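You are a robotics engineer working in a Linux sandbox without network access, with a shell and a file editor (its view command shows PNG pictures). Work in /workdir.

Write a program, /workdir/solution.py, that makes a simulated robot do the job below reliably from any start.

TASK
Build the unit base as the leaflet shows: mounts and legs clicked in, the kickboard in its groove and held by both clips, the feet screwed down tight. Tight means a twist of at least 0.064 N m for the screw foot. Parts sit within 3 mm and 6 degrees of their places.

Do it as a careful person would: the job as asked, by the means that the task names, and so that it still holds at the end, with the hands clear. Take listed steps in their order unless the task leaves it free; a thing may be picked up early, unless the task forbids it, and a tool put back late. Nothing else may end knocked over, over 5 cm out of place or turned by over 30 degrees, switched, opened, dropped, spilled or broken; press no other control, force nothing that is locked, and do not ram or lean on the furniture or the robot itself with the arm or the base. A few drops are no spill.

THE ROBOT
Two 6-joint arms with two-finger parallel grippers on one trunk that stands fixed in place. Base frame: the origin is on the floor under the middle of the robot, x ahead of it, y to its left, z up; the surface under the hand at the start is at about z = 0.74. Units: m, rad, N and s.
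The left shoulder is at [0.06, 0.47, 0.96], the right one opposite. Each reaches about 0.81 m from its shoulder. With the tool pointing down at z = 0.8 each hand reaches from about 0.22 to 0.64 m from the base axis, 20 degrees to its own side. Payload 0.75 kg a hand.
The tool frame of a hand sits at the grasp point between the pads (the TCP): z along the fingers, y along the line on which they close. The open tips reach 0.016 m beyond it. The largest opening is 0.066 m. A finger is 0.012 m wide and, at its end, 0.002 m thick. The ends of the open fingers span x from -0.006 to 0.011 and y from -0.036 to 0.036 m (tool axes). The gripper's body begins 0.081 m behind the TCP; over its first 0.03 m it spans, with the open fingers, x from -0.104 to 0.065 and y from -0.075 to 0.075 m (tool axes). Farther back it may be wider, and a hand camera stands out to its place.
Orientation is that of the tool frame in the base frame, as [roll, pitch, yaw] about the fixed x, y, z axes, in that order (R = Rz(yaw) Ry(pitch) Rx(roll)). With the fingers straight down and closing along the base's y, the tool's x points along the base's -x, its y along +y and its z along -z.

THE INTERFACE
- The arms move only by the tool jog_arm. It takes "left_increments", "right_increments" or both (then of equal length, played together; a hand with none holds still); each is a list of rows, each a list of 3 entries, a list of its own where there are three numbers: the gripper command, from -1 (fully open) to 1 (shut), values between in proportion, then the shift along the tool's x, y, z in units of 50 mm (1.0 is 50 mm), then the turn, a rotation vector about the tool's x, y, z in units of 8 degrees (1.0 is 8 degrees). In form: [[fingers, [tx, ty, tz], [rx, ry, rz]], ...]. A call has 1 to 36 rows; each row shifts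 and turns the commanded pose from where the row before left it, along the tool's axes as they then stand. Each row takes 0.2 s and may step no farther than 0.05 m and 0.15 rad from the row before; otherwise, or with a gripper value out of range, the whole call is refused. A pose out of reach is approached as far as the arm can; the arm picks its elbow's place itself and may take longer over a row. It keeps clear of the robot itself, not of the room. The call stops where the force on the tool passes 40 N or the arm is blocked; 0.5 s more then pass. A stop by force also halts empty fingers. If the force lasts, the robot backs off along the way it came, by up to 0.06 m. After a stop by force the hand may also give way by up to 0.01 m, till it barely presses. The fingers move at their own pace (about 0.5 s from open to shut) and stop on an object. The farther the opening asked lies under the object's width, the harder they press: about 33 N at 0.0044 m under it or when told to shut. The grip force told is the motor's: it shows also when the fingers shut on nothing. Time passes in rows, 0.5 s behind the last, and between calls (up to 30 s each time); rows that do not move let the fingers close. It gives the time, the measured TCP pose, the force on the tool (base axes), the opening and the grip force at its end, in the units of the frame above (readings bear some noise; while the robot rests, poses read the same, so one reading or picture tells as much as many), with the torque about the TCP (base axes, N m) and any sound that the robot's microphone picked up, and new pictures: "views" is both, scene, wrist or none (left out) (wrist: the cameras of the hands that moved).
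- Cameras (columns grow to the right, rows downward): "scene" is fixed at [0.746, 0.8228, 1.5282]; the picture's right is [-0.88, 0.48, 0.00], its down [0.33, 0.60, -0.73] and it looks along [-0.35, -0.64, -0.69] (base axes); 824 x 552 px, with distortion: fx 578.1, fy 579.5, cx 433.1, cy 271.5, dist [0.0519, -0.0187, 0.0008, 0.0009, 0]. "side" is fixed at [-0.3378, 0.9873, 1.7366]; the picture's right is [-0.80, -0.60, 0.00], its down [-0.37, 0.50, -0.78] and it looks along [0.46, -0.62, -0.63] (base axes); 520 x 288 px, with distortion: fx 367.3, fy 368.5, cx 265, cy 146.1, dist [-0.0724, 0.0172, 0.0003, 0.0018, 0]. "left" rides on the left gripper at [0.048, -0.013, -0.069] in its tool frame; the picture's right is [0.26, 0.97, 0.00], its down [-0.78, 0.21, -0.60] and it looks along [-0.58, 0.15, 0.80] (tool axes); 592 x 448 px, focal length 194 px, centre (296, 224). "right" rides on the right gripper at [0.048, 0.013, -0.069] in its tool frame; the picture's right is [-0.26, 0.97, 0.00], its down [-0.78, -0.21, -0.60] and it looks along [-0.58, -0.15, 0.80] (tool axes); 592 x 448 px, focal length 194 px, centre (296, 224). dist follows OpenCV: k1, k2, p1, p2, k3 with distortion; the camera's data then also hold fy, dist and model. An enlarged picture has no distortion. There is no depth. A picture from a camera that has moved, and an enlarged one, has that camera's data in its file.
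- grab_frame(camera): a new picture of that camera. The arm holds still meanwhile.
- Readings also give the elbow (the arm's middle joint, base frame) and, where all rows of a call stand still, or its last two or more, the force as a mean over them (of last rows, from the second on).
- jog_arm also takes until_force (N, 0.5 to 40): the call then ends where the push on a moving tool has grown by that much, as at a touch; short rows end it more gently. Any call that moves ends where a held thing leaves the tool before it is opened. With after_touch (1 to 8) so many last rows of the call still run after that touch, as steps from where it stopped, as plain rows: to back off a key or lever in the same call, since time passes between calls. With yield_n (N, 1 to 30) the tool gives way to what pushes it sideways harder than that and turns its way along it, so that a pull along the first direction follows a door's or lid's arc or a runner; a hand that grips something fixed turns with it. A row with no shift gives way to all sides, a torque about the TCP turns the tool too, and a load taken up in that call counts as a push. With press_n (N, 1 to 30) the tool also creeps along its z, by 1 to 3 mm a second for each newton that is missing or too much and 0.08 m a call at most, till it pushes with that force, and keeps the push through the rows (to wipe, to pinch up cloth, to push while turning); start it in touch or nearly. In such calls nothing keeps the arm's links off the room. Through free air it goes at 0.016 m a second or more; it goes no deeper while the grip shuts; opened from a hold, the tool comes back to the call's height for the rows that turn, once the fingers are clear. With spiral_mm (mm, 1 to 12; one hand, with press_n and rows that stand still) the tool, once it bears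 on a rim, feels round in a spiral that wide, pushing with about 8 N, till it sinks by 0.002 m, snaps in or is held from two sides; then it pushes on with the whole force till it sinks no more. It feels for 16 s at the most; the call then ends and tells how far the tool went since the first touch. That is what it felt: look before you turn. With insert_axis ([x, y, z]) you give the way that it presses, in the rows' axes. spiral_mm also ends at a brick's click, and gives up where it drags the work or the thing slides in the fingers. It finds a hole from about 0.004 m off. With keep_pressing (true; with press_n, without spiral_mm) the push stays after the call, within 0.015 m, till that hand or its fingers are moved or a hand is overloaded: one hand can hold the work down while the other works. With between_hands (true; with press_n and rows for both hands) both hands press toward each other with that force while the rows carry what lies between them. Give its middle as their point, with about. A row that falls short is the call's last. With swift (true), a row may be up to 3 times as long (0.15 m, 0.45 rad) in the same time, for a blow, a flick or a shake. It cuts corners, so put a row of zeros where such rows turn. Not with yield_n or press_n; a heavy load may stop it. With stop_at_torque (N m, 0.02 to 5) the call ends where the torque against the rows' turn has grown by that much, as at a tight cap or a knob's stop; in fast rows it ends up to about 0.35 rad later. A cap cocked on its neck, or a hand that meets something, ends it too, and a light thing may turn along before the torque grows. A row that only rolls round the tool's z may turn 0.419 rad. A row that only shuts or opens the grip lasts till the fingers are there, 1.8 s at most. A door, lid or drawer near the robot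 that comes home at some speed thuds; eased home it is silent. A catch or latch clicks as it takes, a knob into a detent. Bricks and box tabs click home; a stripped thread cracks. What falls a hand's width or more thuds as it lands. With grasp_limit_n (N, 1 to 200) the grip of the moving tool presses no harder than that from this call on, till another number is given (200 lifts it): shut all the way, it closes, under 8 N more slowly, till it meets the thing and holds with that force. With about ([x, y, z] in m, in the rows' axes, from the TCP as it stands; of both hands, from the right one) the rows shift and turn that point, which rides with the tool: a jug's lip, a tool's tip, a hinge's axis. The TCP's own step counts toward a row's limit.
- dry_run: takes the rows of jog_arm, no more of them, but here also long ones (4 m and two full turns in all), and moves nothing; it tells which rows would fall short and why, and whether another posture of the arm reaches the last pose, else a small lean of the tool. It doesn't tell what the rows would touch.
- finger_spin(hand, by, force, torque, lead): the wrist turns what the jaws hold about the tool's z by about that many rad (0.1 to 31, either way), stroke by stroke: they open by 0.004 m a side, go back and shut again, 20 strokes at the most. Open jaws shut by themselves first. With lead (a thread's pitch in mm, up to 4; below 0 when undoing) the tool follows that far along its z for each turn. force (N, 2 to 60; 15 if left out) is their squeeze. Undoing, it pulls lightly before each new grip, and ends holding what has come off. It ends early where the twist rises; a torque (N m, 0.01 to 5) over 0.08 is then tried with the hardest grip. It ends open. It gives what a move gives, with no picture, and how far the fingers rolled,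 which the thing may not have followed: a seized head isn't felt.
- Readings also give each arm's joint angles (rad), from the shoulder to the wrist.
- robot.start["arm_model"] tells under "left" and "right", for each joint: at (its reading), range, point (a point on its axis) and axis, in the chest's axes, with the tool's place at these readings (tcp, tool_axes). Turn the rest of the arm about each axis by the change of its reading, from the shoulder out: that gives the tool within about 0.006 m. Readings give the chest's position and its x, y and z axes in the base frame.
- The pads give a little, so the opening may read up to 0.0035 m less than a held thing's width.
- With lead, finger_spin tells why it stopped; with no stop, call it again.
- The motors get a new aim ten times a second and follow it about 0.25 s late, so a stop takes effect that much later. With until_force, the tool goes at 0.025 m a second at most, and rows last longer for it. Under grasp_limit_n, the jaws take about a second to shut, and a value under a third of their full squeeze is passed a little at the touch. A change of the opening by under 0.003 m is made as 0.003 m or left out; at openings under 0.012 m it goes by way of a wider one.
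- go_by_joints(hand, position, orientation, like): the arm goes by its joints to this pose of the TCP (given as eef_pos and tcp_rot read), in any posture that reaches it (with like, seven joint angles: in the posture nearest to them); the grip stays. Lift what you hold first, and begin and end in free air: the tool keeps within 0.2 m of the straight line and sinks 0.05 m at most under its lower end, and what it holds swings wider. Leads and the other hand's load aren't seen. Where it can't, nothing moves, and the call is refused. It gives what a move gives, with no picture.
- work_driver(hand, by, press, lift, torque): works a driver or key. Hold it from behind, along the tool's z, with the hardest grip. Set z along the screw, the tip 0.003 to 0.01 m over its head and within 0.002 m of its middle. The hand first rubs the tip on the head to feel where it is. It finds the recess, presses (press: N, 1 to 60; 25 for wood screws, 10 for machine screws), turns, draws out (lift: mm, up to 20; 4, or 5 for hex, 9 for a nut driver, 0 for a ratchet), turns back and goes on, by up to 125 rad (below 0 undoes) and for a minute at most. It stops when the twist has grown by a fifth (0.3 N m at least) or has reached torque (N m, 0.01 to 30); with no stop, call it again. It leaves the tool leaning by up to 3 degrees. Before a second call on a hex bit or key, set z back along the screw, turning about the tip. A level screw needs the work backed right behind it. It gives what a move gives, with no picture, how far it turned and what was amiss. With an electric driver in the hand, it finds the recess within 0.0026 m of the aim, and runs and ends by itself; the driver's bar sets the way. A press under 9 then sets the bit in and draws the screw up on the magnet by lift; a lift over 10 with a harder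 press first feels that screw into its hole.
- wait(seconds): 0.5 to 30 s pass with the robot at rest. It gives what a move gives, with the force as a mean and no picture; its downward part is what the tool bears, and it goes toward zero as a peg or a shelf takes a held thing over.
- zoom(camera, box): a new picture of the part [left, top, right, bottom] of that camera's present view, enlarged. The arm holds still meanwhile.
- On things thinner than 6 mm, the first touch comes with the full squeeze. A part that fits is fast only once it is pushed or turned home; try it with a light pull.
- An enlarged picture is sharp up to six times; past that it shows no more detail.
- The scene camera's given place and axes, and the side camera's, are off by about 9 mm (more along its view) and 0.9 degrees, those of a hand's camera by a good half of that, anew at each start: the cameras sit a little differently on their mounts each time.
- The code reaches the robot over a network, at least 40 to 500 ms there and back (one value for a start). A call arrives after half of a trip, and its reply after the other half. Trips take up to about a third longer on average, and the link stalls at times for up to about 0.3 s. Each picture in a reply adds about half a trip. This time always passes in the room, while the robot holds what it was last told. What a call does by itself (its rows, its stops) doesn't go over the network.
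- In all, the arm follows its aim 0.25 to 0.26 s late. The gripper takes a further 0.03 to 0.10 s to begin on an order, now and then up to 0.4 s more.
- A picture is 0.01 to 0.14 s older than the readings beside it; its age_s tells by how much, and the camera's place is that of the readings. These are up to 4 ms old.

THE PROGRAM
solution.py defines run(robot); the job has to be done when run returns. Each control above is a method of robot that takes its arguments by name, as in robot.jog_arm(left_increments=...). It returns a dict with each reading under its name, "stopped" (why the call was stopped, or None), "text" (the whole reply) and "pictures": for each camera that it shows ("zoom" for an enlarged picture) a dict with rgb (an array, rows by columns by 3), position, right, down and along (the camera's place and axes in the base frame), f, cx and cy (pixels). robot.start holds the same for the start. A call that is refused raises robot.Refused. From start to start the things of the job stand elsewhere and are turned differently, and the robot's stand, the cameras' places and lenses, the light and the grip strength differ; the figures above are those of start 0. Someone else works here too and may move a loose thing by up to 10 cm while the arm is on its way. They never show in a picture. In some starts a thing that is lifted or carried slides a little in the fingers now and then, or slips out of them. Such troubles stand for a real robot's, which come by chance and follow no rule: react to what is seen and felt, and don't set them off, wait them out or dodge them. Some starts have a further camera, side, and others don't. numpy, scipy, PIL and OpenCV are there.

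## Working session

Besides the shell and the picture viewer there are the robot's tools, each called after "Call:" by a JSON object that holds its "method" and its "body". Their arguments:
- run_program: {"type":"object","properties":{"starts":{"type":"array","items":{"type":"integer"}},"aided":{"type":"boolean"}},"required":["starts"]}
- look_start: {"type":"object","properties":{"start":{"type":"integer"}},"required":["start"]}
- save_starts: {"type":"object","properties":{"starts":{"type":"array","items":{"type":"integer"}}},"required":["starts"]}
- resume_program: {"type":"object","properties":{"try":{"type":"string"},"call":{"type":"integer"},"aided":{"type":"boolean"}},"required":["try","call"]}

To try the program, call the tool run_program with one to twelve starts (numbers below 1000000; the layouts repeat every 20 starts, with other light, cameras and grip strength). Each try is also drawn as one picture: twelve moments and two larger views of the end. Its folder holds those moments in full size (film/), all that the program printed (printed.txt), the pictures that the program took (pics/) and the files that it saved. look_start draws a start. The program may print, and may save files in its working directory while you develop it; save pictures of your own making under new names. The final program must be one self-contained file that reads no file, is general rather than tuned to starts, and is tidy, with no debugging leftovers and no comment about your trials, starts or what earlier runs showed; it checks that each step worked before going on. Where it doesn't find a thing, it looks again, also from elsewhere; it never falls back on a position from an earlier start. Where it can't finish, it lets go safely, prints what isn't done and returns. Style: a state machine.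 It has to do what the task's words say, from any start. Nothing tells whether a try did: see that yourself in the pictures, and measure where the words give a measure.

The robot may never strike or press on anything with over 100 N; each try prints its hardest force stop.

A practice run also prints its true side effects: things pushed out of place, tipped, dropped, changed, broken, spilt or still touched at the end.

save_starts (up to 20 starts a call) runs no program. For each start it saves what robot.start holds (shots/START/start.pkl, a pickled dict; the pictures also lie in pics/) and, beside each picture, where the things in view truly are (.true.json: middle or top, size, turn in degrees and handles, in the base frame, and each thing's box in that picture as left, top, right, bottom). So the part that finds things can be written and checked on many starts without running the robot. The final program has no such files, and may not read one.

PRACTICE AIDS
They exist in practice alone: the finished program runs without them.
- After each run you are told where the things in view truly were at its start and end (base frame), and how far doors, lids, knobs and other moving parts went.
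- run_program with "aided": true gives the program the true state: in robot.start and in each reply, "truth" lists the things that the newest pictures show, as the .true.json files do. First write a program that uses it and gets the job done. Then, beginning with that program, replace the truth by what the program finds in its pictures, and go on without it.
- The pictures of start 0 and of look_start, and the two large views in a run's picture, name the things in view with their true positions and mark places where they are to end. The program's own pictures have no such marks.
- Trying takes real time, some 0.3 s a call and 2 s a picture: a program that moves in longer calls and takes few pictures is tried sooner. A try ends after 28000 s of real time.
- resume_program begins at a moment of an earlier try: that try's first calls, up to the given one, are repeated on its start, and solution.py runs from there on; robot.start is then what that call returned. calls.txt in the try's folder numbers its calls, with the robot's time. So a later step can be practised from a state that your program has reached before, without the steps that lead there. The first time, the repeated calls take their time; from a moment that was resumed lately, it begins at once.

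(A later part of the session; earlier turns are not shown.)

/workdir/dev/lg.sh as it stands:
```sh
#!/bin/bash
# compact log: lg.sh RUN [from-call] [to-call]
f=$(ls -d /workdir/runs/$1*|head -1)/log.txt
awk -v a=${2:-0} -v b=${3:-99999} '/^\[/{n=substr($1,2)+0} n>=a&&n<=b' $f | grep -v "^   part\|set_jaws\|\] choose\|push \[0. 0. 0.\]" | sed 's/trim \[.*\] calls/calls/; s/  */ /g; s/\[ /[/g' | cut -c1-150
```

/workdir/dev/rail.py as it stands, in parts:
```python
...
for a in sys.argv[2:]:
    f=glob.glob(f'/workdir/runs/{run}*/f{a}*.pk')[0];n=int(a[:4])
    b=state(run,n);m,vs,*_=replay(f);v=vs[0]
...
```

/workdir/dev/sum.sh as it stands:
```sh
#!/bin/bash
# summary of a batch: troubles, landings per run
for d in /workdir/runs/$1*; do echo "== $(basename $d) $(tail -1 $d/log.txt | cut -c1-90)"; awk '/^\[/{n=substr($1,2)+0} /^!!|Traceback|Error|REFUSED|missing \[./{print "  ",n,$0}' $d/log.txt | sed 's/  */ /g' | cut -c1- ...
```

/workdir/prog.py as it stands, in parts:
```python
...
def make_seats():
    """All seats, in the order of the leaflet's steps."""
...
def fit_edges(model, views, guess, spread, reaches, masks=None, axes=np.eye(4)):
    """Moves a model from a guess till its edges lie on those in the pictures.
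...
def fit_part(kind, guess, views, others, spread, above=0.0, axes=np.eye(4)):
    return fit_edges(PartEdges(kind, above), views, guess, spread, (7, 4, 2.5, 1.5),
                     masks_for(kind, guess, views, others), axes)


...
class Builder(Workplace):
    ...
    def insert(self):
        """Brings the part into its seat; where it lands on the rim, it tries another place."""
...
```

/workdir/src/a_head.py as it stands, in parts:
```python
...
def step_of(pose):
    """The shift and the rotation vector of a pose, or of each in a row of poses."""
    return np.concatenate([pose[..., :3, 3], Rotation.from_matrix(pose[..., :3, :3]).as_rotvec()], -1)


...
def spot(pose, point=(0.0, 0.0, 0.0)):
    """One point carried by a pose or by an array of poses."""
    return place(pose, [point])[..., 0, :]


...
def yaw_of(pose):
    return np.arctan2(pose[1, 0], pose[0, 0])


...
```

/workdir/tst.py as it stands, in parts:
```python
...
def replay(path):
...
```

Call:
{"method": "run_program", "body": {"starts": [121,122,126,129,131,157]}}

```text
start 121: the program ran to its end; ended at 2727 s after 1547 calls; force stops 0; side effects: none; picture: runs/034_start121/film.png
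truly, at the start (base frame, m): unit floor middle [0.385, 0.063, 0.749], turned -91.0 degrees; kickboard middle [0.453, 0.26, 0.789], turned 178.0 degrees; kickboard clip middle [0.3, 0.536, 0.748], turned -142.0 degrees; kickboard clip middle [0.323, 0.341, 0.748], turned -69.0 degrees; leg mount middle [0.382, 0.565, 0.757], turned -101.0 degrees; unit leg middle [0.23, -0.166, 0.758], turned -132.0 degrees; screw foot middle [0.608, -0.077, 0.758], turned 27.0 degrees; leg mount middle [0.417, 0.374, 0.764], turned -90.0 degrees; unit leg middle [0.335, -0.148, 0.758], turned -44.0 degrees; screw foot middle [0.635, -0.211, 0.758], turned -168.0 degrees; leg mount middle [0.504, 0.567, 0.757], turned -22.0 degrees; unit leg middle [0.436, -0.136, 0.782], turned -87.0 degrees; screw foot middle [0.293, -0.313, 0.758], turned -65.0 degrees; leg mount middle [0.503, 0.374, 0.764], turned -90.0 degrees; unit leg middle [0.5, -0.154, 0.782], turned -88.0 degrees; screw foot middle [0.488, -0.432, 0.758], turned -129.0 degrees
truly, at the end (base frame, m): unit floor middle [0.327, 0.021, 0.749], turned -92.0 degrees; kickboard middle [0.22, 0.03, 0.797], turned -92.0 degrees; kickboard clip middle [0.249, -0.075, 0.822], turned -98.0 degrees; kickboard clip middle [0.255, 0.125, 0.822], turned -98.0 degrees; leg mount middle [0.414, -0.081, 0.765], turned 80.0 degrees; unit leg middle [0.262, 0.124, 0.805], turned 26.0 degrees; screw foot middle [0.42, 0.119, 0.845], turned 49.0 degrees; leg mount middle [0.262, 0.124, 0.765], turned -116.0 degrees; unit leg middle [0.42, 0.119, 0.805], turned 156.0 degrees; screw foot middle [0.262, 0.124, 0.845], turned -121.0 degrees; leg mount middle [0.256, -0.076, 0.765], turned -95.0 degrees; unit leg middle [0.256, -0.076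, 0.805], turned -66.0 degrees; screw foot middle [0.256, -0.076, 0.845], turned -46.0 degrees; leg mount middle [0.42, 0.119, 0.765], turned -117.0 degrees; unit leg middle [0.414, -0.081, 0.805], turned -77.0 degrees; screw foot middle [0.414, -0.081, 0.845], turned -90.0 degrees
done 15/15 troubles 4 calls 1547 t 2727 real 2788 cpu 123

start 122: the program ran to its end; ended at 3127 s after 1598 calls; force stops 0; side effects: none; picture: runs/034_start122/film.png
truly, at the start (base frame, m): unit floor middle [0.51, -0.053, 0.749], turned -87.0 degrees; kickboard middle [0.411, 0.158, 0.789], turned 175.0 degrees; kickboard clip middle [0.354, 0.409, 0.748], turned -166.0 degrees; kickboard clip middle [0.374, 0.302, 0.748], turned 162.0 degrees; leg mount middle [0.455, 0.343, 0.764], turned -92.0 degrees; unit leg middle [0.317, -0.246, 0.782], turned -95.0 degrees; screw foot middle [0.283, -0.484, 0.758], turned 23.0 degrees; leg mount middle [0.453, 0.257, 0.764], turned -92.0 degrees; unit leg middle [0.317, -0.167, 0.782], turned -87.0 degrees; screw foot middle [0.467, -0.557, 0.758], turned -163.0 degrees; leg mount middle [0.593, 0.461, 0.757], turned -143.0 degrees; unit leg middle [0.443, -0.276, 0.758], turned 151.0 degrees; screw foot middle [0.304, -0.336, 0.758], turned 10.0 degrees; leg mount middle [0.62, 0.159, 0.757], turned -110.0 degrees; unit leg middle [0.641, -0.298, 0.758], turned 103.0 degrees; screw foot middle [0.561, -0.325, 0.759], turned 142.0 degrees
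truly, at the end (base frame, m): unit floor middle [0.342, -0.048, 0.749], turned -88.0 degrees; kickboard middle [0.235, -0.052, 0.797], turned -88.0 degrees; kickboard clip middle [0.271, -0.151, 0.822], turned -89.0 degrees; kickboard clip middle [0.264, 0.048, 0.822], turned -89.0 degrees; leg mount middle [0.27, 0.049, 0.765], turned -122.0 degrees; unit leg middle [0.279, -0.151, 0.805], turned -96.0 degrees; screw foot middle [0.428, 0.055, 0.845], turned -17.0 degrees; leg mount middle [0.436, -0.145, 0.765], turned 168.0 degrees; unit leg middle [0.436, -0.145, 0.805], turned -108.0 degrees; screw foot middle [0.279, -0.151, 0.845], turned -112.0 degrees; leg mount middle [0.279, -0.151, 0.765], turned 164.0 degrees; unit leg middle [0.428, 0.055, 0.805], turned -59.0 degrees; screw foot middle [0.27, 0.049, 0.845], turned 40.0 degrees; leg mount middle [0.428, 0.055, 0.765], turned -6.0 degrees; unit leg middle [0.27, 0.049, 0.805], turned 150.0 degrees; screw foot middle [0.436, -0.145, 0.845], turned 129.0 degrees
done 15/15 troubles 0 calls 1598 t 3127 real 3026 cpu 128

start 126: the program ran to its end; ended at 3044 s after 1540 calls; force stops 0; side effects: none; picture: runs/034_start126/film.png
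truly, at the start (base frame, m): unit floor middle [0.4, 0.016, 0.749], turned -91.0 degrees; kickboard middle [0.413, 0.223, 0.789], turned 177.0 degrees; kickboard clip middle [0.301, 0.475, 0.748], turned -61.0 degrees; kickboard clip middle [0.294, 0.34, 0.748], turned 1.0 degrees; leg mount middle [0.392, 0.413, 0.764], turned -89.0 degrees; unit leg middle [0.212, -0.17, 0.782], turned -98.0 degrees; screw foot middle [0.238, -0.337, 0.758], turned -152.0 degrees; leg mount middle [0.392, 0.327, 0.764], turned -89.0 degrees; unit leg middle [0.345, -0.199, 0.758], turned 11.0 degrees; screw foot middle [0.383, -0.53, 0.758], turned -52.0 degrees; leg mount middle [0.482, 0.548, 0.757], turned -60.0 degrees; unit leg middle [0.488, -0.211, 0.758], turned 167.0 degrees; screw foot middle [0.46, -0.312, 0.762], turned -91.0 degrees; leg mount middle [0.59, 0.314, 0.757], turned 62.0 degrees; unit leg middle [0.586, -0.145, 0.758], turned -96.0 degrees; screw foot middle [0.628, -0.409, 0.758], turned 35.0 degrees
truly, at the end (base frame, m): unit floor middle [0.37, -0.006, 0.749], turned -92.0 degrees; kickboard middle [0.263, 0.0, 0.797], turned -92.0 degrees; kickboard clip middle [0.299, 0.097, 0.822], turned -97.0 degrees; kickboard clip middle [0.291, -0.103, 0.822], turned -94.0 degrees; leg mount middle [0.463, 0.09, 0.765], turned -121.0 degrees; unit leg middle [0.456, -0.109, 0.805], turned -64.0 degrees; screw foot middle [0.463, 0.09, 0.845], turned 120.0 degrees; leg mount middle [0.456, -0.109, 0.765], turned -155.0 degrees; unit leg middle [0.463, 0.09, 0.805], turned -66.0 degrees; screw foot middle [0.298, -0.104, 0.845], turned 17.0 degrees; leg mount middle [0.305, 0.096, 0.765], turned -117.0 degrees; unit leg middle [0.305, 0.096, 0.805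], turned -177.0 degrees; screw foot middle [0.456, -0.109, 0.845], turned -73.0 degrees; leg mount middle [0.298, -0.104, 0.765], turned 31.0 degrees; unit leg middle [0.298, -0.104, 0.805], turned 118.0 degrees; screw foot middle [0.305, 0.096, 0.845], turned 68.0 degrees
done 15/15 troubles 1 calls 1540 t 3044 real 2968 cpu 127

start 129: the program ran to its end; ended at 2573 s after 1584 calls; force stops 0; side effects: none; picture: runs/034_start129/film.png
truly, at the start (base frame, m): unit floor middle [0.481, 0.057, 0.749], turned -89.0 degrees; kickboard middle [0.526, 0.276, 0.789], turned -172.0 degrees; kickboard clip middle [0.324, 0.511, 0.748], turned -80.0 degrees; kickboard clip middle [0.368, 0.376, 0.748], turned -100.0 degrees; leg mount middle [0.488, 0.575, 0.757], turned 84.0 degrees; unit leg middle [0.349, -0.159, 0.758], turned 67.0 degrees; screw foot middle [0.347, -0.252, 0.758], turned 43.0 degrees; leg mount middle [0.507, 0.367, 0.764], turned -90.0 degrees; unit leg middle [0.477, -0.155, 0.758], turned 1.0 degrees; screw foot middle [0.69, -0.381, 0.758], turned -95.0 degrees; leg mount middle [0.708, 0.451, 0.757], turned 155.0 degrees; unit leg middle [0.534, -0.141, 0.758], turned 50.0 degrees; screw foot middle [0.511, -0.45, 0.758], turned 162.0 degrees; leg mount middle [0.593, 0.367, 0.764], turned -90.0 degrees; unit leg middle [0.632, -0.169, 0.782], turned -57.0 degrees; screw foot middle [0.647, -0.25, 0.758], turned -159.0 degrees
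truly, at the end (base frame, m): unit floor middle [0.339, 0.012, 0.749], turned -84.0 degrees; kickboard middle [0.232, 0.006, 0.797], turned -84.0 degrees; kickboard clip middle [0.274, -0.094, 0.822], turned -91.0 degrees; kickboard clip middle [0.255, 0.105, 0.822], turned -90.0 degrees; leg mount middle [0.281, -0.094, 0.765], turned 1.0 degrees; unit leg middle [0.419, 0.12, 0.805], turned 44.0 degrees; screw foot middle [0.281, -0.094, 0.845], turned -87.0 degrees; leg mount middle [0.419, 0.12, 0.765], turned -101.0 degrees; unit leg middle [0.281, -0.094, 0.805], turned -52.0 degrees; screw foot middle [0.419, 0.12, 0.845], turned -71.0 degrees; leg mount middle [0.439, -0.079, 0.765], turned 110.0 degrees; unit leg middle [0.262, 0.105, 0.805], turned -117.0 degrees; screw foot middle [0.439, -0.079, 0.845], turned -152.0 degrees; leg mount middle [0.262, 0.105, 0.765], turned -81.0 degrees; unit leg middle [0.439, -0.079, 0.805], turned -39.0 degrees; screw foot middle [0.262, 0.105, 0.845], turned -104.0 degrees
done 15/15 troubles 1 calls 1584 t 2573 real 2622 cpu 123

start 131: the program ran to its end; ended at 3201 s after 1756 calls; force stops 0; side effects: none; picture: runs/034_start131/film.png
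truly, at the start (base frame, m): unit floor middle [0.458, 0.11, 0.749], turned -87.0 degrees; kickboard middle [0.504, 0.325, 0.789], turned -179.0 degrees; kickboard clip middle [0.419, 0.496, 0.748], turned 66.0 degrees; kickboard clip middle [0.322, 0.429, 0.748], turned -154.0 degrees; leg mount middle [0.568, 0.502, 0.764], turned -93.0 degrees; unit leg middle [0.382, -0.143, 0.758], turned 5.0 degrees; screw foot middle [0.401, -0.347, 0.758], turned 51.0 degrees; leg mount middle [0.563, 0.416, 0.764], turned -93.0 degrees; unit leg middle [0.48, -0.107, 0.758], turned 76.0 degrees; screw foot middle [0.64, -0.11, 0.758], turned -73.0 degrees; leg mount middle [0.742, 0.544, 0.757], turned 81.0 degrees; unit leg middle [0.551, -0.104, 0.758], turned -118.0 degrees; screw foot middle [0.505, -0.384, 0.758], turned 1.0 degrees; leg mount middle [0.649, 0.411, 0.764], turned -93.0 degrees; unit leg middle [0.75, -0.212, 0.758], turned -83.0 degrees; screw foot middle [0.676, -0.247, 0.758], turned -92.0 degrees
truly, at the end (base frame, m): unit floor middle [0.345, 0.005, 0.749], turned -85.0 degrees; kickboard middle [0.238, 0.0, 0.797], turned -85.0 degrees; kickboard clip middle [0.279, -0.1, 0.822], turned -91.0 degrees; kickboard clip middle [0.262, 0.099, 0.822], turned -91.0 degrees; leg mount middle [0.426, 0.112, 0.765], turned -118.0 degrees; unit leg middle [0.286, -0.101, 0.805], turned 98.0 degrees; screw foot middle [0.286, -0.101, 0.845], turned 73.0 degrees; leg mount middle [0.269, 0.099, 0.765], turned -136.0 degrees; unit leg middle [0.269, 0.099, 0.805], turned -81.0 degrees; screw foot middle [0.269, 0.099, 0.845], turned -40.0 degrees; leg mount middle [0.443, -0.087, 0.765], turned -32.0 degrees; unit leg middle [0.426, 0.112, 0.805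], turned -30.0 degrees; screw foot middle [0.443, -0.087, 0.845], turned 40.0 degrees; leg mount middle [0.286, -0.101, 0.765], turned -133.0 degrees; unit leg middle [0.443, -0.087, 0.805], turned -12.0 degrees; screw foot middle [0.426, 0.112, 0.845], turned -96.0 degrees
done 15/15 troubles 2 calls 1756 t 3201 real 3125 cpu 150

start 157: the program ran to its end; ended at 2835 s after 1573 calls; force stops 0; side effects: none; picture: runs/034_start157/film.png
truly, at the start (base frame, m): unit floor middle [0.413, 0.066, 0.749], turned -93.0 degrees; kickboard middle [0.469, 0.274, 0.789], turned 175.0 degrees; kickboard clip middle [0.382, 0.481, 0.748], turned -88.0 degrees; kickboard clip middle [0.347, 0.357, 0.748], turned -30.0 degrees; leg mount middle [0.568, 0.573, 0.757], turned 55.0 degrees; unit leg middle [0.318, -0.206, 0.758], turned 127.0 degrees; screw foot middle [0.466, -0.427, 0.758], turned 46.0 degrees; leg mount middle [0.457, 0.367, 0.764], turned -90.0 degrees; unit leg middle [0.412, -0.153, 0.758], turned 131.0 degrees; screw foot middle [0.32, -0.351, 0.758], turned 127.0 degrees; leg mount middle [0.543, 0.453, 0.764], turned -90.0 degrees; unit leg middle [0.477, -0.149, 0.758], turned 82.0 degrees; screw foot middle [0.549, -0.42, 0.758], turned 158.0 degrees; leg mount middle [0.643, 0.432, 0.757], turned -157.0 degrees; unit leg middle [0.62, -0.037, 0.758], turned 0.0 degrees; screw foot middle [0.618, -0.148, 0.758], turned 167.0 degrees
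truly, at the end (base frame, m): unit floor middle [0.359, 0.02, 0.749], turned -93.0 degrees; kickboard middle [0.252, 0.03, 0.797], turned -93.0 degrees; kickboard clip middle [0.289, 0.125, 0.822], turned -99.0 degrees; kickboard clip middle [0.279, -0.075, 0.822], turned -99.0 degrees; leg mount middle [0.443, -0.084, 0.765], turned -56.0 degrees; unit leg middle [0.286, -0.076, 0.805], turned 113.0 degrees; screw foot middle [0.443, -0.084, 0.845], turned 85.0 degrees; leg mount middle [0.296, 0.123, 0.765], turned -118.0 degrees; unit leg middle [0.453, 0.115, 0.805], turned -178.0 degrees; screw foot middle [0.286, -0.076, 0.845], turned 151.0 degrees; leg mount middle [0.453, 0.115, 0.765], turned -126.0 degrees; unit leg middle [0.296, 0.123, 0.805], turned -171.0 degrees; screw foot middle [0.296, 0.123, 0.845], turned -131.0 degrees; leg mount middle [0.286, -0.076, 0.765], turned 140.0 degrees; unit leg middle [0.443, -0.084, 0.805], turned -8.0 degrees; screw foot middle [0.453, 0.115, 0.845], turned -119.0 degrees
done 15/15 troubles 1 calls 1573 t 2835 real 2878 cpu 127
```

```bash
cd /workdir; dev/sum.sh 034; ls runs/034_start121 | grep -v "^f[0-9]\|^st_" ; ls runs/034_start121/pics | tail -4; ls runs/034_start121/film; for d in runs/034*; do echo $d; grep "check_kickboard\|check_clip\|\] drag_floor\|\] regrip" $d/log.txt | sed 's/  */ /g' | cut -c1-110; done
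```

```text
== 034_start121 done 15/15 troubles 4 calls 1547 t 2727 real 2788 cpu 123
 98 missing []
 441 !! examine: the leg is not where it was
 458 missing []
 508 !! examine: the leg is not where it was
 526 missing []
 655 !! carry: the leg is not seen in the jaws
 667 !! carry: the leg is not seen in the jaws
== 034_start122 done 15/15 troubles 0 calls 1598 t 3127 real 3026 cpu 128
 99 missing []
== 034_start126 done 15/15 troubles 1 calls 1540 t 3044 real 2968 cpu 127
 98 missing []
 708 !! examine: the leg is not where it was
 726 missing []
== 034_start129 done 15/15 troubles 1 calls 1584 t 2573 real 2622 cpu 123
 98 missing []
 572 !! pick: the leg is not between the jaws
 591 missing []
== 034_start131 done 15/15 troubles 2 calls 1756 t 3201 real 3125 cpu 150
 98 missing []
 373 !! pick: the mount is not between the jaws
 394 missing []
 646 !! examine: the leg is not where it was
 664 missing []
== 034_start157 done 15/15 troubles 1 calls 1573 t 2835 real 2878 cpu 127
 98 missing []
 316 !! pick: the mount is not between the jaws
 335 missing []
calls.txt
film
film.png
log.txt
pics
printed.txt
solution.py
987_zoom.json
987_zoom.png
999_zoom.json
999_zoom.png
00_0s.png
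01_55s.png
02_111s.png
03_251s.png
04_417s.png
05_636s.png
06_875s.png
07_1078s.png
08_1329s.png
09_1814s.png
10_2230s.png
11_2727s.png
runs/034_start121
 fit f0834_05_check_kickboard 264 0.99 d [-3.9 0.4 -0.6] [-0. 0. 0.1]
[834 t1569 r1426 c102] regrip 
 fit f0861_08_check_kickboard 257 1.00 d [ 0.1 0.7 -0.9] [ 0. -0. 0.1]
 fit f0909_15_check_clip 21 1.00 d [ 0.5 -0.2 0.1] [-0. 0.1 0.2]
 fit f0960_22_check_clip 24 1.00 d [ 0. 0.2 -0.4] [-0.2 0.1 -0.2]
[960 t1770 r1617 c108] drag_floor 
runs/034_start122
[209 t471 r431 c70] drag_floor 
[580 t1182 r1059 c88] drag_floor 
 fit f0865_93_check_kickboard 276 0.90 d [-0.8 0.2 -0.3] [ 0.1 -0. -0. ]
 fit f0912_00_check_clip 93 1.00 d [0.5 0.5 0.3] [0.4 0. 0.1]
 fit f0997_11_check_clip 99 1.00 d [ 0.1 -0.4 -0. ] [0.5 0. 2.1]
[997 t1984 r1842 c112] drag_floor 
[1027 t2038 r1913 c113] drag_floor 
runs/034_start126
 fit f0880_00_check_kickboard 196 0.96 d [-0.3 0.4 -0.4] [ 0.5 -0. -0.1]
 fit f0926_07_check_clip 63 0.97 d [-0.1 0.9 -0.1] [-0. 0.2 1.1]
 fit f0976_14_check_clip 22 1.00 d [ 0.3 0.6 -0.3] [-0.3 0.2 -0. ]
[976 t1971 r1792 c111] drag_floor 
runs/034_start129
[202 t404 r368 c58] drag_floor 
[228 t438 r396 c59] drag_floor 
 fit f0900_03_check_kickboard 244 0.99 d [-0.9 0.1 -0.5] [0.1 0.1 0.1]
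 fit f0947_10_check_clip 37 1.00 d [-0.2 -0.1 -0.4] [ 0. -0.1 -1.7]
 fit f0994_17_check_clip 119 1.00 d [-0.8 0.1 0.2] [-0.2 -0. -0.3]
[994 t1663 r1510 c108] drag_floor 
runs/034_start131
[206 t440 r409 c61] drag_floor 
[233 t481 r440 c62] drag_floor 
 fit f1020_08_check_kickboard 242 0.96 d [-1.2 0. -0.5] [ 0.1 -0. -0.1]
 fit f1069_15_check_clip 131 1.00 d [-0.5 0.2 0. ] [-0.2 -0.2 -0.7]
 fit f1120_22_check_clip 58 1.00 d [-0.6 0.4 0.1] [0.2 0.1 0. ]
[1120 t2086 r1935 c132] drag_floor 
[1146 t2126 r1993 c133] drag_floor 
runs/034_start157
 fit f0866_96_check_kickboard 224 0.99 d [-1.5 0. -0.3] [ 0. -0.1 -0. ]
[866 t1642 r1468 c105] regrip 
 fit f0892_99_check_kickboard 270 0.94 d [ 0.2 0.8 -0.3] [ 0. -0. -0.]
 fit f0941_06_check_clip 46 1.00 d [-0. -0.2 -0. ] [-0. -0. -1.7]
 fit f0987_13_check_clip 80 1.00 d [ 0.5 0.4 -0.3] [-0.4 -0.5 -0.7]
[987 t1835 r1654 c111] drag_floor 
```

```bash
cd /workdir; export OMP_NUM_THREADS=1; cat > dev/kbt.py <<'E'
import sys; sys.path.insert(0,'/workdir')
from dev.st import *
run,lo=sys.argv[1],int(sys.argv[2]);d=glob.glob(f'runs/{run}*')[0]
for f in sorted(glob.glob(d+'/f*_floor.pk')):
    n=int(f.split('/')[-1][1:5])
    if n<lo: continue
    model,views,guess,spread,reaches,masks,axes=replay(f)
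    F=fit_edges(model,views,guess,spread,reaches,masks,axes).pose
    seats=make_seats();th=[(s.kind,F@s.local) for s in seats[:11]]
    out=[]
    for i in (8,9,10):
        k,P=th[i];fit=fit_part(k,P,views,th[:i]+th[i+1:],(0.004,0.004,0.001,.01,.01,0.1 if i>8 else 0.01),P[2,3])
        o=step_of(inv(P)@fit.pose);out.append('%s n%3d %.2f %5.1f'%(k.name[:4],fit.matched,fit.share,o[0]*1e3 if i==8 else np.degrees(o[5])))
    print(f.split('/')[-1][:-3].ljust(32),(spot(F)[:2]*1e3).round(1),np.degrees(yaw_of(F)).round(1),' | '.join(out))
E
python3 dev/kbt.py 034_start121 955; grep "^\[" runs/034_start121/log.txt | awk '{n=substr($1,2)+0} n>=960' | grep "tighten\|examine\|drag" | cut -c1-130
```

```text
f0960_21_check_floor             [390.6  63.5] -91.1 kick n 56 0.98  -1.9 | clip n  0 0.00  -0.0 | clip n 40 1.00  -4.3
f0983_24_find_floor_floor        [351.6  24. ] -91.6 kick n 80 0.94   2.8 | clip n  0 0.00   0.0 | clip n 23 1.00  -7.0
f1011_29_carry_floor             [352.2  23.8] -91.6 kick n  0 0.00   0.0 | clip n  0 0.00   0.0 | clip n  0 0.00   0.0
f1030_31_check_floor             [351.6  23.6] -91.5 kick n  0 0.00   0.0 | clip n  0 0.00   0.0 | clip n  0 0.00   0.0
f1036_34_tighten_floor           [352.2  23.6] -91.6 kick n 27 0.93  -4.8 | clip n  0 0.00   0.0 | clip n 33 1.00   1.6
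f1149_44_carry_floor             [346.1  19.4] -93.4 kick n 36 1.00   0.0 | clip n  0 0.00  -0.0 | clip n 48 0.91   5.5
f1166_46_check_floor             [346.4  19.4] -93.5 kick n 30 0.88  -0.0 | clip n  0 0.00  -0.0 | clip n  0 0.00  -0.0
f1172_49_tighten_floor           [346.4  19.2] -93.6 kick n 71 0.96  -4.9 | clip n  0 0.00  -0.0 | clip n  0 0.00  -0.0
f1295_59_carry_floor             [340.8  10.7] -93.8 kick n 40 1.00  -5.3 | clip n 15 1.00  -4.1 | clip n  0 0.00  -0.0
f1312_61_check_floor             [340.6  10.5] -93.8 kick n 32 0.86  -4.8 | clip n 16 0.67  -2.7 | clip n  0 0.00   0.0
f1319_64_tighten_floor           [340.5  10.6] -93.8 kick n 98 0.93  -4.9 | clip n  0 0.00  -0.0 | clip n  0 0.00  -0.0
f1435_74_carry_floor             [338.   15.2] -93.7 kick n  0 0.00   0.0 | clip n  0 0.00   0.0 | clip n  0 0.00   0.0
f1452_76_check_floor             [338.4  15.5] -93.8 kick n  0 0.00   0.0 | clip n  0 0.00  -0.0 | clip n  0 0.00  -0.0
f1458_79_tighten_floor           [338.2  15.6] -93.8 kick n  0 0.00   0.0 | clip n  0 0.00  -0.0 | clip n  0 0.00  -0.0
[960 t1770 r1617 c108] drag_floor 
[983 t1806 r1668 c109] examine right foot at [ 493. -433.  740.] tilt 0 lean 0/0 w 0.050 -> seat[100.  90.  81.]
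[1030 t1886 r1755 c111] tighten 
[1122 t2034 r1986 c113] examine right foot at [ 298. -314.  740.] tilt 0 lean 0/0 w 0.050 -> seat[100. -68.  81.]
[1166 t2104 r2057 c115] tighten 
[1266 t2260 r2283 c116] examine right foot at [ 641. -213.  740.] tilt 0 lean 20/20 w 0.050 -> seat[-100.  -68.   81.]
[1312 t2333 r2350 c119] tighten 
[1407 t2491 r2564 c120] examine right foot at [614. -78. 740.] tilt 0 lean 39/40 w 0.050 -> seat[-100.   90.   81.]
[1452 t2565 r2611 c122] tighten 
```

```bash
cd /workdir; export OMP_NUM_THREADS=1; dev/lg.sh 034_start121 855 1036; for r in 122:997 126:976 129:994 131:1120 157:987; do echo $r; python3 dev/kbt.py 034_start${r%:*} ${r#*:} | grep -v "kick n  0" | head -6; done
```

```text
[861 t1608 r1463 c103] examine left clip at [337. 344. 741.] tilt 0 lean 0/0 w 0.041 -> seat[-100. -68. 56.]
 fit f0870_09_examine_clip 417 0.97 d [0.3 -0.1 -1.2] [-0.1 0.6 -0.1]
[870 t1625 r1477 c104] pick left clip at [337. 343. 740.] tilt 0 lean 0/0 w 0.041 -> seat[-100. -68. 56.]
 fit f0876_10_pick_clip 148 0.99 d [-0.1 0.3 -0.1] [0. -0.1 0.4]
 settle [0.11 0.23 0.94] calls 2
[882 t1644 r1493 c104] carry left clip at [338. 344. 740.] tilt 0 lean 0/0 w 0.041 -> seat[-100. -68. 56.]
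 fit f0886_11_carry_clip 192 0.98 d [-0.5 -0.3 0.2] [-0.3 -0.1 0.3]
 fit f0887_12_carry_floor 23 1.00 d [-0.1 -0.1 -0. ] [-0. -0. 0.]
 fit f0888_13_carry_leg 197 0.98 d [0.1 0.3 -0.2] [-0.1 -0.1 -0. ]
[888 t1650 r1500 c105] insert 
 settle [-0.3 0.56 -0.32] calls 5
 height 23.2 xy [0.3 -0.1] F [1.3 -2.2 2.8]
[895 t1664 r1514 c105] hook_in 
 height 17.6 xy [0.7 -0.6] F [2. -0.9 1.8]
[900 t1670 r1522 c105] release 
[904 t1675 r1527 c105] check 
 fit f0909_14_check_floor 39 1.00 d [0.1 -0. -0.1] [0. -0. 0.]
 fit f0909_15_check_clip 21 1.00 d [0.5 -0.2 0.1] [-0. 0.1 0.2]
[909 t1681 r1532 c105] examine left clip at [313. 530. 740.] tilt 0 lean 0/0 w 0.041 -> seat[100. -68. 57.]
 fit f0919_16_examine_clip 444 0.98 d [0.3 0.2 -0.9] [0.4 -0.2 -0. ]
[919 t1703 r1548 c106] pick left clip at [313. 530. 739.] tilt 0 lean 0/0 w 0.041 -> seat[100. -68. 56.]
 fit f0925_17_pick_clip 146 1.00 d [-0.4 -0.1 -0.2] [-0.2 0.1 0.3]
 settle [-0.2 0.24 0.51] calls 3
[932 t1725 r1567 c106] carry left clip at [314. 530. 739.] tilt 0 lean 0/0 w 0.041 -> seat[100. -68. 56.]
 fit f0936_18_carry_clip 192 0.99 d [-0.3 0.5 0.1] [-0.4 0.8 -0. ]
 fit f0937_19_carry_floor 78 0.99 d [0. -0.5 0. ] [0. 0. -0.1]
 fit f0938_20_carry_leg 191 0.95 d [-0. 0.5 -0.2] [-0.1 -0.1 0. ]
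[938 t1735 r1579 c107] insert 
 settle [0.61 -0.11 0.08] calls 5
 height 24.8 xy [0.3 1. ] F [0.3 -2.1 2.2]
[945 t1749 r1594 c107] hook_in 
 height 17.2 xy [-0.1 -0.8] F [-0.9 3.7 1.6]
[950 t1755 r1603 c107] release 
[954 t1760 r1609 c107] check 
 fit f0960_21_check_floor 36 1.00 d [0.2 0. 0.1] [-0.1 -0. 0.1]
 fit f0960_22_check_clip 24 1.00 d [0. 0.2 -0.4] [-0.2 0.1 -0.2]
[960 t1770 r1617 c108] drag_floor 
 fit f0966_23_drag_floor_leg 97 1.00 d [0.1 0.1 -0.8] [0. -0. -0.]
 settle [0.25 -0.3 0.85] calls 2
 reach [-0.91 -0.8 -0.16] calls 1
 reach [-0.27 1.38 -0.15] calls 1
 reach [-0.05 1.87 -0.21] calls 1
 reach [0.9 2.64 -0.22] calls 1
[979 t1799 r1661 c108] find_floor 
 fit f0983_24_find_floor_floor 166 0.94 d [1.9 -3.1 0.3] [0.1 0.1 -0.5]
 floor [351.6 24. 758. ] -91.6
[983 t1806 r1668 c109] examine right foot at [493. -433. 740.] tilt 0 lean 0/0 w 0.050 -> seat[100. 90. 81.]
 fit f0993_25_examine_foot 296 0.79 d [1. -0.7 -0.7] [1. 0.9 -18.3]
 fit f0993_26_examine_foot 187 0.48 d [-2. 0.7 -6. ] [-3. -4.8 -9.8]
[993 t1829 r1687 c110] pick right foot at [493. -434. 740.] tilt 1 lean 1/0 w 0.050 -> seat[100. 90. 81.]
 fit f0999_27_pick_foot 170 0.89 d [-0.2 0.4 -1.1] [-0.2 -0.3 0.1]
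 settle [-0.84 -0.24 -0.64] calls 3
[1006 t1853 r1708 c110] carry right foot at [494. -433. 738.] tilt 1 lean 1/0 w 0.050 -> seat[100. 90. 81.]
 fit f1010_28_carry_foot 139 0.90 d [0.2 -0. 1.6] [-0.7 1. 0.2]
 fit f1011_29_carry_floor 50 1.00 d [0.2 0.6 -0.2] [0. -0. -0.]
 fit f1012_30_carry_leg 155 1.00 d [-0.3 -0.3 -0.4] [-0. -0. 0.]
[1012 t1860 r1718 c110] insert 
 settle [-0.5 -0.23 -0.55] calls 4
 height -0.1 xy [0. 0.5] F [1.1 0.2 2.4]
[1018 t1872 r1733 c111] press 
 push [-0. -0. -8.] p [440.15 -78.05 866.5 ] F [-1.9 -2.1 9. ] calls 1
 push [-0. -0. -10.] p [440.22 -78.06 866.5 ] F [-3. -2.7 11.7] calls 1
[1020 t1874 r1740 c111] release 
[1024 t1880 r1748 c111] check 
 fit f1030_31_check_floor 97 0.99 d [0.5 -0.3 0.3] [0. 0.1 0.1]
 fit f1030_32_check_foot 154 0.84 d [-2.3 0.2 -1.5] [0.1 -1.7 0.6]
 fit f1030_33_check_foot 149 0.81 d [-2.7 -0.1 -8.9] [0.8 -1.2 4.6]
[1030 t1886 r1755 c111] tighten 
 fit f1036_34_tighten_floor 145 1.00 d [-0. 0.5 -0.1] [-0.1 -0. -0.1]
 fit f1037_35_tighten_foot 184 0.94 d [-0.1 -0.9 0.9] [0.1 -0.1 0.1]
 settle [0.37 -0.49 0.13] calls 3
 stroke 9.9 False 0.08 [0.09]
 fit f1051_36_tighten_foot 183 0.86 d [2.4 -1.1 -2.8] [0.8 -0.7 0. ]
 settle [-0.25 0.06 0.37] calls 1
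 stroke 6.1 False 0.09 [0.11]
 fit f1064_37_tighten_foot 171 0.87 d [1.7 -2.8 -2.1] [0.8 -0.4 -0.1]
 settle [-0.42 0.06 -0.26] calls 1
 stroke 3.1 False 0.11 [0.1 0.15 0.13 0.18 0.11 0.13 0.14 0.12]
 fit f1087_38_tighten_foot 129 0.93 d [1.4 -1.3 -2.6] [1. -0.4 -0. ]
 settle [-0.32 -0.34 0.55] calls 1
 stroke -0.5 True 0.11 [0.12 0.11 0.12 0.1 0.14 0.2 0.21 0.43]
 fit f1121_39_tighten_foot 127 0.95 d [1.7 -2.6 -0.3] [0.3 -0. 0.1]
122:997
f0997_10_check_floor             [427.3 -31.5] -83.7 kick n 45 1.00  -1.5 | clip n  0 0.00   0.0 | clip n 46 0.96   0.1
f1027_13_find_floor_floor        [392.4 -69. ] -86.0 kick n 20 0.91  -0.5 | clip n 20 0.95   3.5 | clip n  0 0.00   0.0
f1053_15_find_floor_floor        [351.6 -43.7] -85.9 kick n 66 0.94  -0.0 | clip n 22 1.00  -1.9 | clip n  0 0.00  -0.0
f1080_20_carry_floor             [352.  -43.7] -85.9 kick n 58 1.00   0.3 | clip n  0 0.00   0.0 | clip n 49 0.96   0.9
f1097_22_check_floor             [351.5 -44.4] -86.2 kick n 67 0.96  -1.6 | clip n  0 0.00   0.0 | clip n 14 0.64   1.9
f1103_24_tighten_floor           [351.5 -44.2] -86.1 kick n 70 0.88  -1.1 | clip n  0 0.00   0.0 | clip n  0 0.00   0.0
126:976
f0976_13_check_floor             [397.8  15.8] -91.4 kick n 25 0.96   0.0 | clip n  0 0.00  -0.0 | clip n 16 1.00  -0.5
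f0997_16_find_floor_floor        [378.7   1. ] -91.1 kick n 54 0.98  -1.8 | clip n 37 0.97   0.3 | clip n  0 0.00  -0.0
f1024_21_carry_floor             [378.4   1.2] -91.1 kick n 37 1.00  -0.0 | clip n  0 0.00   0.0 | clip n 35 0.95   1.2
f1041_23_check_floor             [378.4   0.6] -91.2 kick n 38 0.97  -2.7 | clip n  0 0.00  -0.0 | clip n 21 0.95   1.9
f1047_26_tighten_floor           [378.4   0.7] -91.2 kick n 61 0.85  -2.3 | clip n  0 0.00   0.0 | clip n  0 0.00   0.0
f1180_42_tighten_floor           [377.3  -3.6] -91.2 kick n 28 0.80  -2.2 | clip n  0 0.00   0.0 | clip n 39 1.00  -0.1
129:994
f0994_16_check_floor             [382.6  59.2] -84.7 kick n 58 0.95  -1.3 | clip n 41 0.95  -0.3 | clip n 42 1.00  -1.5
f1021_19_find_floor_floor        [355.9  14. ] -86.2 kick n 48 1.00  -4.0 | clip n 27 1.00  -0.2 | clip n  0 0.00  -0.0
f1048_24_carry_floor             [355.7  14.2] -86.2 kick n 71 0.99  -0.1 | clip n  0 0.00  -0.0 | clip n 24 0.96  -5.1
f1067_26_check_floor             [355.9  13.3] -86.3 kick n 29 0.97  -0.0 | clip n  0 0.00  -0.0 | clip n 18 0.86  -2.0
f1073_29_tighten_floor           [355.9  13.4] -86.3 kick n 62 0.83  -4.1 | clip n  0 0.00  -0.0 | clip n 21 0.42   0.8
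f1212_43_tighten_floor           [356.   12.1] -86.2 kick n 26 0.81  -3.3 | clip n  0 0.00  -0.0 | clip n 30 0.94   0.2
131:1120
f1120_21_check_floor             [374.9 113. ] -79.7 kick n 66 1.00  -0.8 | clip n  0 0.00   0.0 | clip n 43 0.96   0.4
f1146_24_find_floor_floor        [362.   52.8] -82.1 kick n 53 1.00  -4.0 | clip n  0 0.00  -0.0 | clip n 16 0.89   0.7
f1171_26_find_floor_floor        [364.6   6.7] -85.7 kick n 79 0.96  -4.8 | clip n 23 0.96   0.8 | clip n  0 0.00   0.0
f1228_36_tighten_floor           [364.2   6.1] -85.7 kick n 47 0.67  -0.0 | clip n  0 0.00  -0.0 | clip n  0 0.00  -0.0
f1352_46_carry_floor             [358.4   9.1] -84.1 kick n 48 1.00  -0.1 | clip n  0 0.00  -0.0 | clip n 38 0.97  -5.8
f1371_48_check_floor             [358.1   8.9] -84.1 kick n 69 0.96  -0.6 | clip n  0 0.00   0.0 | clip n 21 1.00   1.1
157:987
f0987_12_check_floor             [412.9  68.9] -92.3 kick n 62 0.98   0.2 | clip n  0 0.00  -0.0 | clip n  0 0.00  -0.0
f1012_15_find_floor_floor        [367.8  24.1] -92.5 kick n 60 0.94  -4.8 | clip n 13 1.00  -2.0 | clip n  0 0.00  -0.0
f1039_20_carry_floor             [367.3  24.3] -92.5 kick n 41 1.00   0.1 | clip n  0 0.00   0.0 | clip n 76 0.96  -0.3
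f1056_22_check_floor             [367.7  23.8] -92.6 kick n 57 0.88  -5.4 | clip n  0 0.00   0.0 | clip n  0 0.00   0.0
f1062_25_tighten_floor           [367.7  24.3] -92.5 kick n 68 0.88  -4.8 | clip n  0 0.00   0.0 | clip n  0 0.00   0.0
f1206_40_tighten_floor           [367.1  20.4] -92.3 kick n 23 0.74  -5.0 | clip n  0 0.00   0.0 | clip n 27 0.90   0.9
```

```bash
cd /workdir; L(){ echo "-- $1"; awk -v a=$2 -v b=$3 '/^\[/{n=substr($1,2)+0} n>=a&&n<=b' runs/034_start$1/log.txt | grep -v "\] choose\|push \[0\|part \(foot\|clip\|kick\)\|find_floor\|floor \[\|missing\|\] survey\|\] recover" | sed 's/trim \[.*\] calls/calls/; s/  */ /g; s/\[ /[/g' | cut -c1-140; }; L 121 425 466; L 121 495 534; L 121 640 700; L 126 690 735; L 131 630 672
```

```text
-- 121
[427 t789 r675 c68] press 
 push [-0. -0. -12.] p [479.31 -39.11 831.19] F [-3.9 -3.1 8.8] calls 1
 push [-0. -0. -17.] p [479.47 -38.98 831.06] F [4.4 4.5 16.9] calls 1
 push [-0. -0. -22.] p [479.47 -38.98 830.98] F [2.3 3.1 19.7] calls 1
 * 431 ['heard: snap'] None
 push [-0. -0. -26.] p [479.67 -38.93 830.15] F [2.9 3.8 25.1] calls 1
[431 t794 r682 c68] release 
 set_jaws 0.0488 -> 0.0488 0.0 calls 2
[435 t800 r686 c68] check 
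 fit f0441_40_check_floor 79 1.00 d [0.3 -0.5 -0.2] [-0. 0. -0.]
 fit f0441_41_check_leg 119 1.00 d [0. 0.8 -0.9] [-0.1 -0.1 -1. ]
[441 t806 r692 c70] examine right leg at [207. -197. 758.] tilt 90 lean 20/0 w 0.032 -> station tilt 90[218. 207. 0.]
 fit f0451_42_examine_leg 31 0.08 d [-16.2 -0.2 -2.7] [4.8 -12.5 6. ]
 fit f0451_43_examine_leg 27 0.07 d [0.4 3.8 -0.4] [-9.6 1.3 1.7]
!! examine: the leg is not where it was
 set_jaws 0.0660 -> 0.066 0.1 calls 2
 part leg [341. -148. 758.] 89
 part leg [205. -237. 758.] 89
-- 121
[495 t927 r778 c78] carry right leg at [371. -178. 757.] tilt 89 lean 20/20 w 0.036 -> station tilt 90[226. -108. 0.]
 fit f0500_48_carry_leg 157 0.93 d [0.2 -0.4 -1.4] [0.6 0.2 -0. ]
 fit f0501_49_carry_floor 25 1.00 d [0.1 0.3 0. ] [-0. -0. 0.]
[501 t939 r793 c78] set_down 
 settle [-0.75 -0.44 -0.47] calls 2
 height -0.3 xy [1.5 -0.3] F [-1.2 -2.8 2.5]
[504 t944 r798 c78] release 
 set_jaws 0.0524 -> 0.0524 0.0 calls 2
[508 t950 r804 c79] examine right leg at [278. -159. 758.] tilt 90 lean 30/59 w 0.032 -> station tilt 0[-45. 10. 0.]
 fit f0518_50_examine_leg 166 0.41 d [1.1 -3.4 0.7] [7.4 -4.2 -1.4]
 fit f0518_51_examine_leg 183 0.44 d [-5.1 3.3 -0.6] [-5.9 -3.5 -2.3]
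!! examine: the leg is not where it was
 set_jaws 0.0660 -> 0.066 0.0 calls 2
 part leg [320. -147. 758.] 90
 part leg [204. -237. 758.] 90
-- 121
[642 t1215 r1059 c92] pick right leg at [184. -274. 757.] tilt 89 lean 32/60 w 0.032 -> station tilt 0[-0. -55. 0.]
 set_jaws 0.0460 -> 0.046 0.1 calls 2
 fit f0648_68_pick_leg 159 0.86 d [0. -0.4 0.1] [0.3 -0.1 -0.1]
 settle [0.39 -0.21 -0.4 ] calls 3
 set_jaws 0.0000 -> 0.0304 33.3 calls 2
[655 t1238 r1078 c92] carry right leg at [184. -274. 757.] tilt 90 lean 32/60 w 0.032 -> station tilt 0[-0. -55. 0.]
 fit f0660_69_carry_leg 62 0.41 d [0.2 -1.3 -1.5] [-0.3 0.3 -0.1]
 fit f0660_70_carry_leg 26 0.17 d [1.3 -2.4 3.4] [13.3 2.5 0. ]
 fit f0660_71_carry_leg 27 0.18 d [1.4 -3.5 -2.7] [2.5 0.8 0.1]
 fit f0660_72_carry_leg 50 0.38 d [0.3 -6. -0.3] [3.4 -0.5 -0.2]
 fit f0660_73_carry_leg 22 0.16 d [0.1 3.1 10.5] [-14. -4. -0.3]
!! carry: the leg is not seen in the jaws
[667 t1270 r1119 c93] carry right leg at [184. -274. 757.] tilt 90 lean 32/60 w 0.032 -> seat[-100. -68. 4.]
 fit f0672_75_carry_leg 76 0.48 d [-1.2 -5.1 -1.6] [2.5 -0.7 -0.3]
 fit f0672_76_carry_leg 30 0.20 d [2.1 -8.1 5.7] [5.4 -2.8 -0.7]
 fit f0672_77_carry_leg 25 0.18 d [2. -17.6 3.7] [-4.8 0.8 0.3]
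 fit f0672_78_carry_leg 53 0.41 d [-1.3 -1.4 -0.9] [-2.2 0.7 0.2]
 fit f0672_79_carry_leg 29 0.21 d [1.1 -0.3 10. ] [12.6 3. 0.3]
!! carry: the leg is not seen in the jaws
[678 t1305 r1163 c94] carry right leg at [184. -274. 757.] tilt 90 lean 32/30 w 0.032 -> station tilt 90[236. -128. 0.]
 fit f0683_81_carry_leg 25 0.17 d [2. -13.7 -0.9] [8.5 2.9 0.2]
 fit f0683_82_carry_leg 81 0.54 d [0.7 -6.2 -0.9] [7. 1.9 0.3]
 fit f0683_83_carry_leg 27 0.16 d [0.5 -10.7 -0.7] [10.6 3.6 0.2]
 fit f0683_84_carry_leg 70 0.49 d [0.2 4.8 -1.1] [-2.2 0.9 0.3]
 fit f0683_85_carry_leg 70 0.52 d [0. -3.7 0.8] [1.8 0.6 0.2]
 fit f0684_86_carry_floor 74 1.00 d [0. -0. -0.7] [0.1 0.1 -0.1]
[684 t1319 r1181 c94] set_down 
 settle [0.96 0.01 0.5 ] calls 2
 height -1.2 xy [0. -1.2] F [1.3 1.3 5.4]
[687 t1325 r1188 c94] release 
 set_jaws 0.0484 -> 0.0484 0.1 calls 2
[691 t1331 r1194 c95] examine right leg at [256. -170. 757.] tilt 89 lean 29/60 w 0.032 -> station tilt 0[-0. -55. 0.]
 fit f0701_87_examine_leg 377 0.93 d [4.6 1.3 0.6] [-0.2 0.1 -6.7]
 fit f0701_88_examine_leg 330 0.81 d [-4.4 1. -0.6] [0.2 0.2 -1.8]
-- 126
[694 t1414 r1239 c88] carry right leg at [386. -191. 757.] tilt 90 lean 1/0 w 0.032 -> station tilt 90[227. -45. 0.]
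 fit f0699_77_carry_leg 101 0.93 d [0.8 0.9 -1.2] [0.5 0.2 0.1]
 fit f0700_78_carry_floor 26 1.00 d [-0.2 0. 0.1] [-0. -0. -0.1]
[700 t1426 r1260 c89] set_down 
 settle [0.07 -0.3 0.37] calls 3
 height -0.6 xy [0.2 -0.7] F [0.8 0.4 1.4]
[704 t1435 r1272 c89] release 
 set_jaws 0.0476 -> 0.0474 0.0 calls 2
[708 t1441 r1279 c90] examine right leg at [347. -209. 758.] tilt 89 lean 29/60 w 0.032 -> station tilt 0[-90. 10. -0.]
 fit f0718_79_examine_leg 261 0.62 d [-3.7 2.2 1.7] [-1.1 -0.1 3. ]
 fit f0718_80_examine_leg 227 0.54 d [3.5 1.2 -1.6] [0.6 -0.3 11.5]
!! examine: the leg is not where it was
 set_jaws 0.0660 -> 0.0655 0.0 calls 2
 part leg [390. -214. 758.] 90
-- 131
[632 t1206 r1058 c86] press 
 push [-0. -0. -12.] p [290.22 199.26 832.54] F [0.3 0.2 14.1] calls 1
 push [-0. -0. -17.] p [290.14 199.34 832.45] F [1.3 -0.1 18.7] calls 1
 push [-0. -0. -22.] p [290.2 199.47 832.45] F [0. -0.6 19.7] calls 1
 * 636 ['heard: snap'] None
 push [-0. -0. -26.] p [290.54 199.89 831.34] F [0.4 1. 22.2] calls 1
[636 t1212 r1067 c86] release 
 set_jaws 0.0490 -> 0.0488 0.0 calls 2
[640 t1217 r1073 c86] check 
 fit f0646_57_check_floor 198 1.00 d [0.2 -0. -0.5] [0.1 -0. 0.1]
 fit f0646_58_check_leg 90 1.00 d [0.2 0.4 -0. ] [-0.1 0.1 1.3]
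[646 t1223 r1079 c88] examine right leg at [530. -147. 759.] tilt 89 lean 20/20 w 0.036 -> station tilt 89[341. -76. 1.]
 fit f0656_59_examine_leg 35 0.09 d [-1.7 -0.7 6.8] [-6. 20.1 3.4]
 fit f0656_60_examine_leg 32 0.08 d [18.6 -5.7 -9.7] [6.4 18.8 3.3]
!! examine: the leg is not where it was
 set_jaws 0.0660 -> 0.066 0.0 calls 2
 part leg [748. -221. 759.] 89
 part leg [587. -28. 758.] 89
```

```bash
cd /workdir; cat dev/pic.py; python3 dev/pic.py 034_start121 0518_50 0660_69 0672_75 && cp v/a.png v/b.png && python3 dev/pic.py 034_start126 0718_79 0699_77
```

```text
import sys,glob,cv2,numpy as np
d=glob.glob(f'/workdir/runs/{sys.argv[1]}*')[0]
a=[]
for n in sys.argv[2:]:
    im=cv2.imread(sorted(glob.glob(f'{d}/f{n}*.jpg'))[0])
    a+=[cv2.resize(im[:,k:k+592],(444,336),interpolation=cv2.INTER_AREA) for k in range(0,im.shape[1],592)]
c=min(len(a),3) if len(a)!=4 else 2
a+=[a[0]*0]*(-len(a)%c)
cv2.imwrite('/workdir/v/a.png',np.vstack([np.hstack(a[k:k+c]) for k in range(0,len(a),c)]))
```

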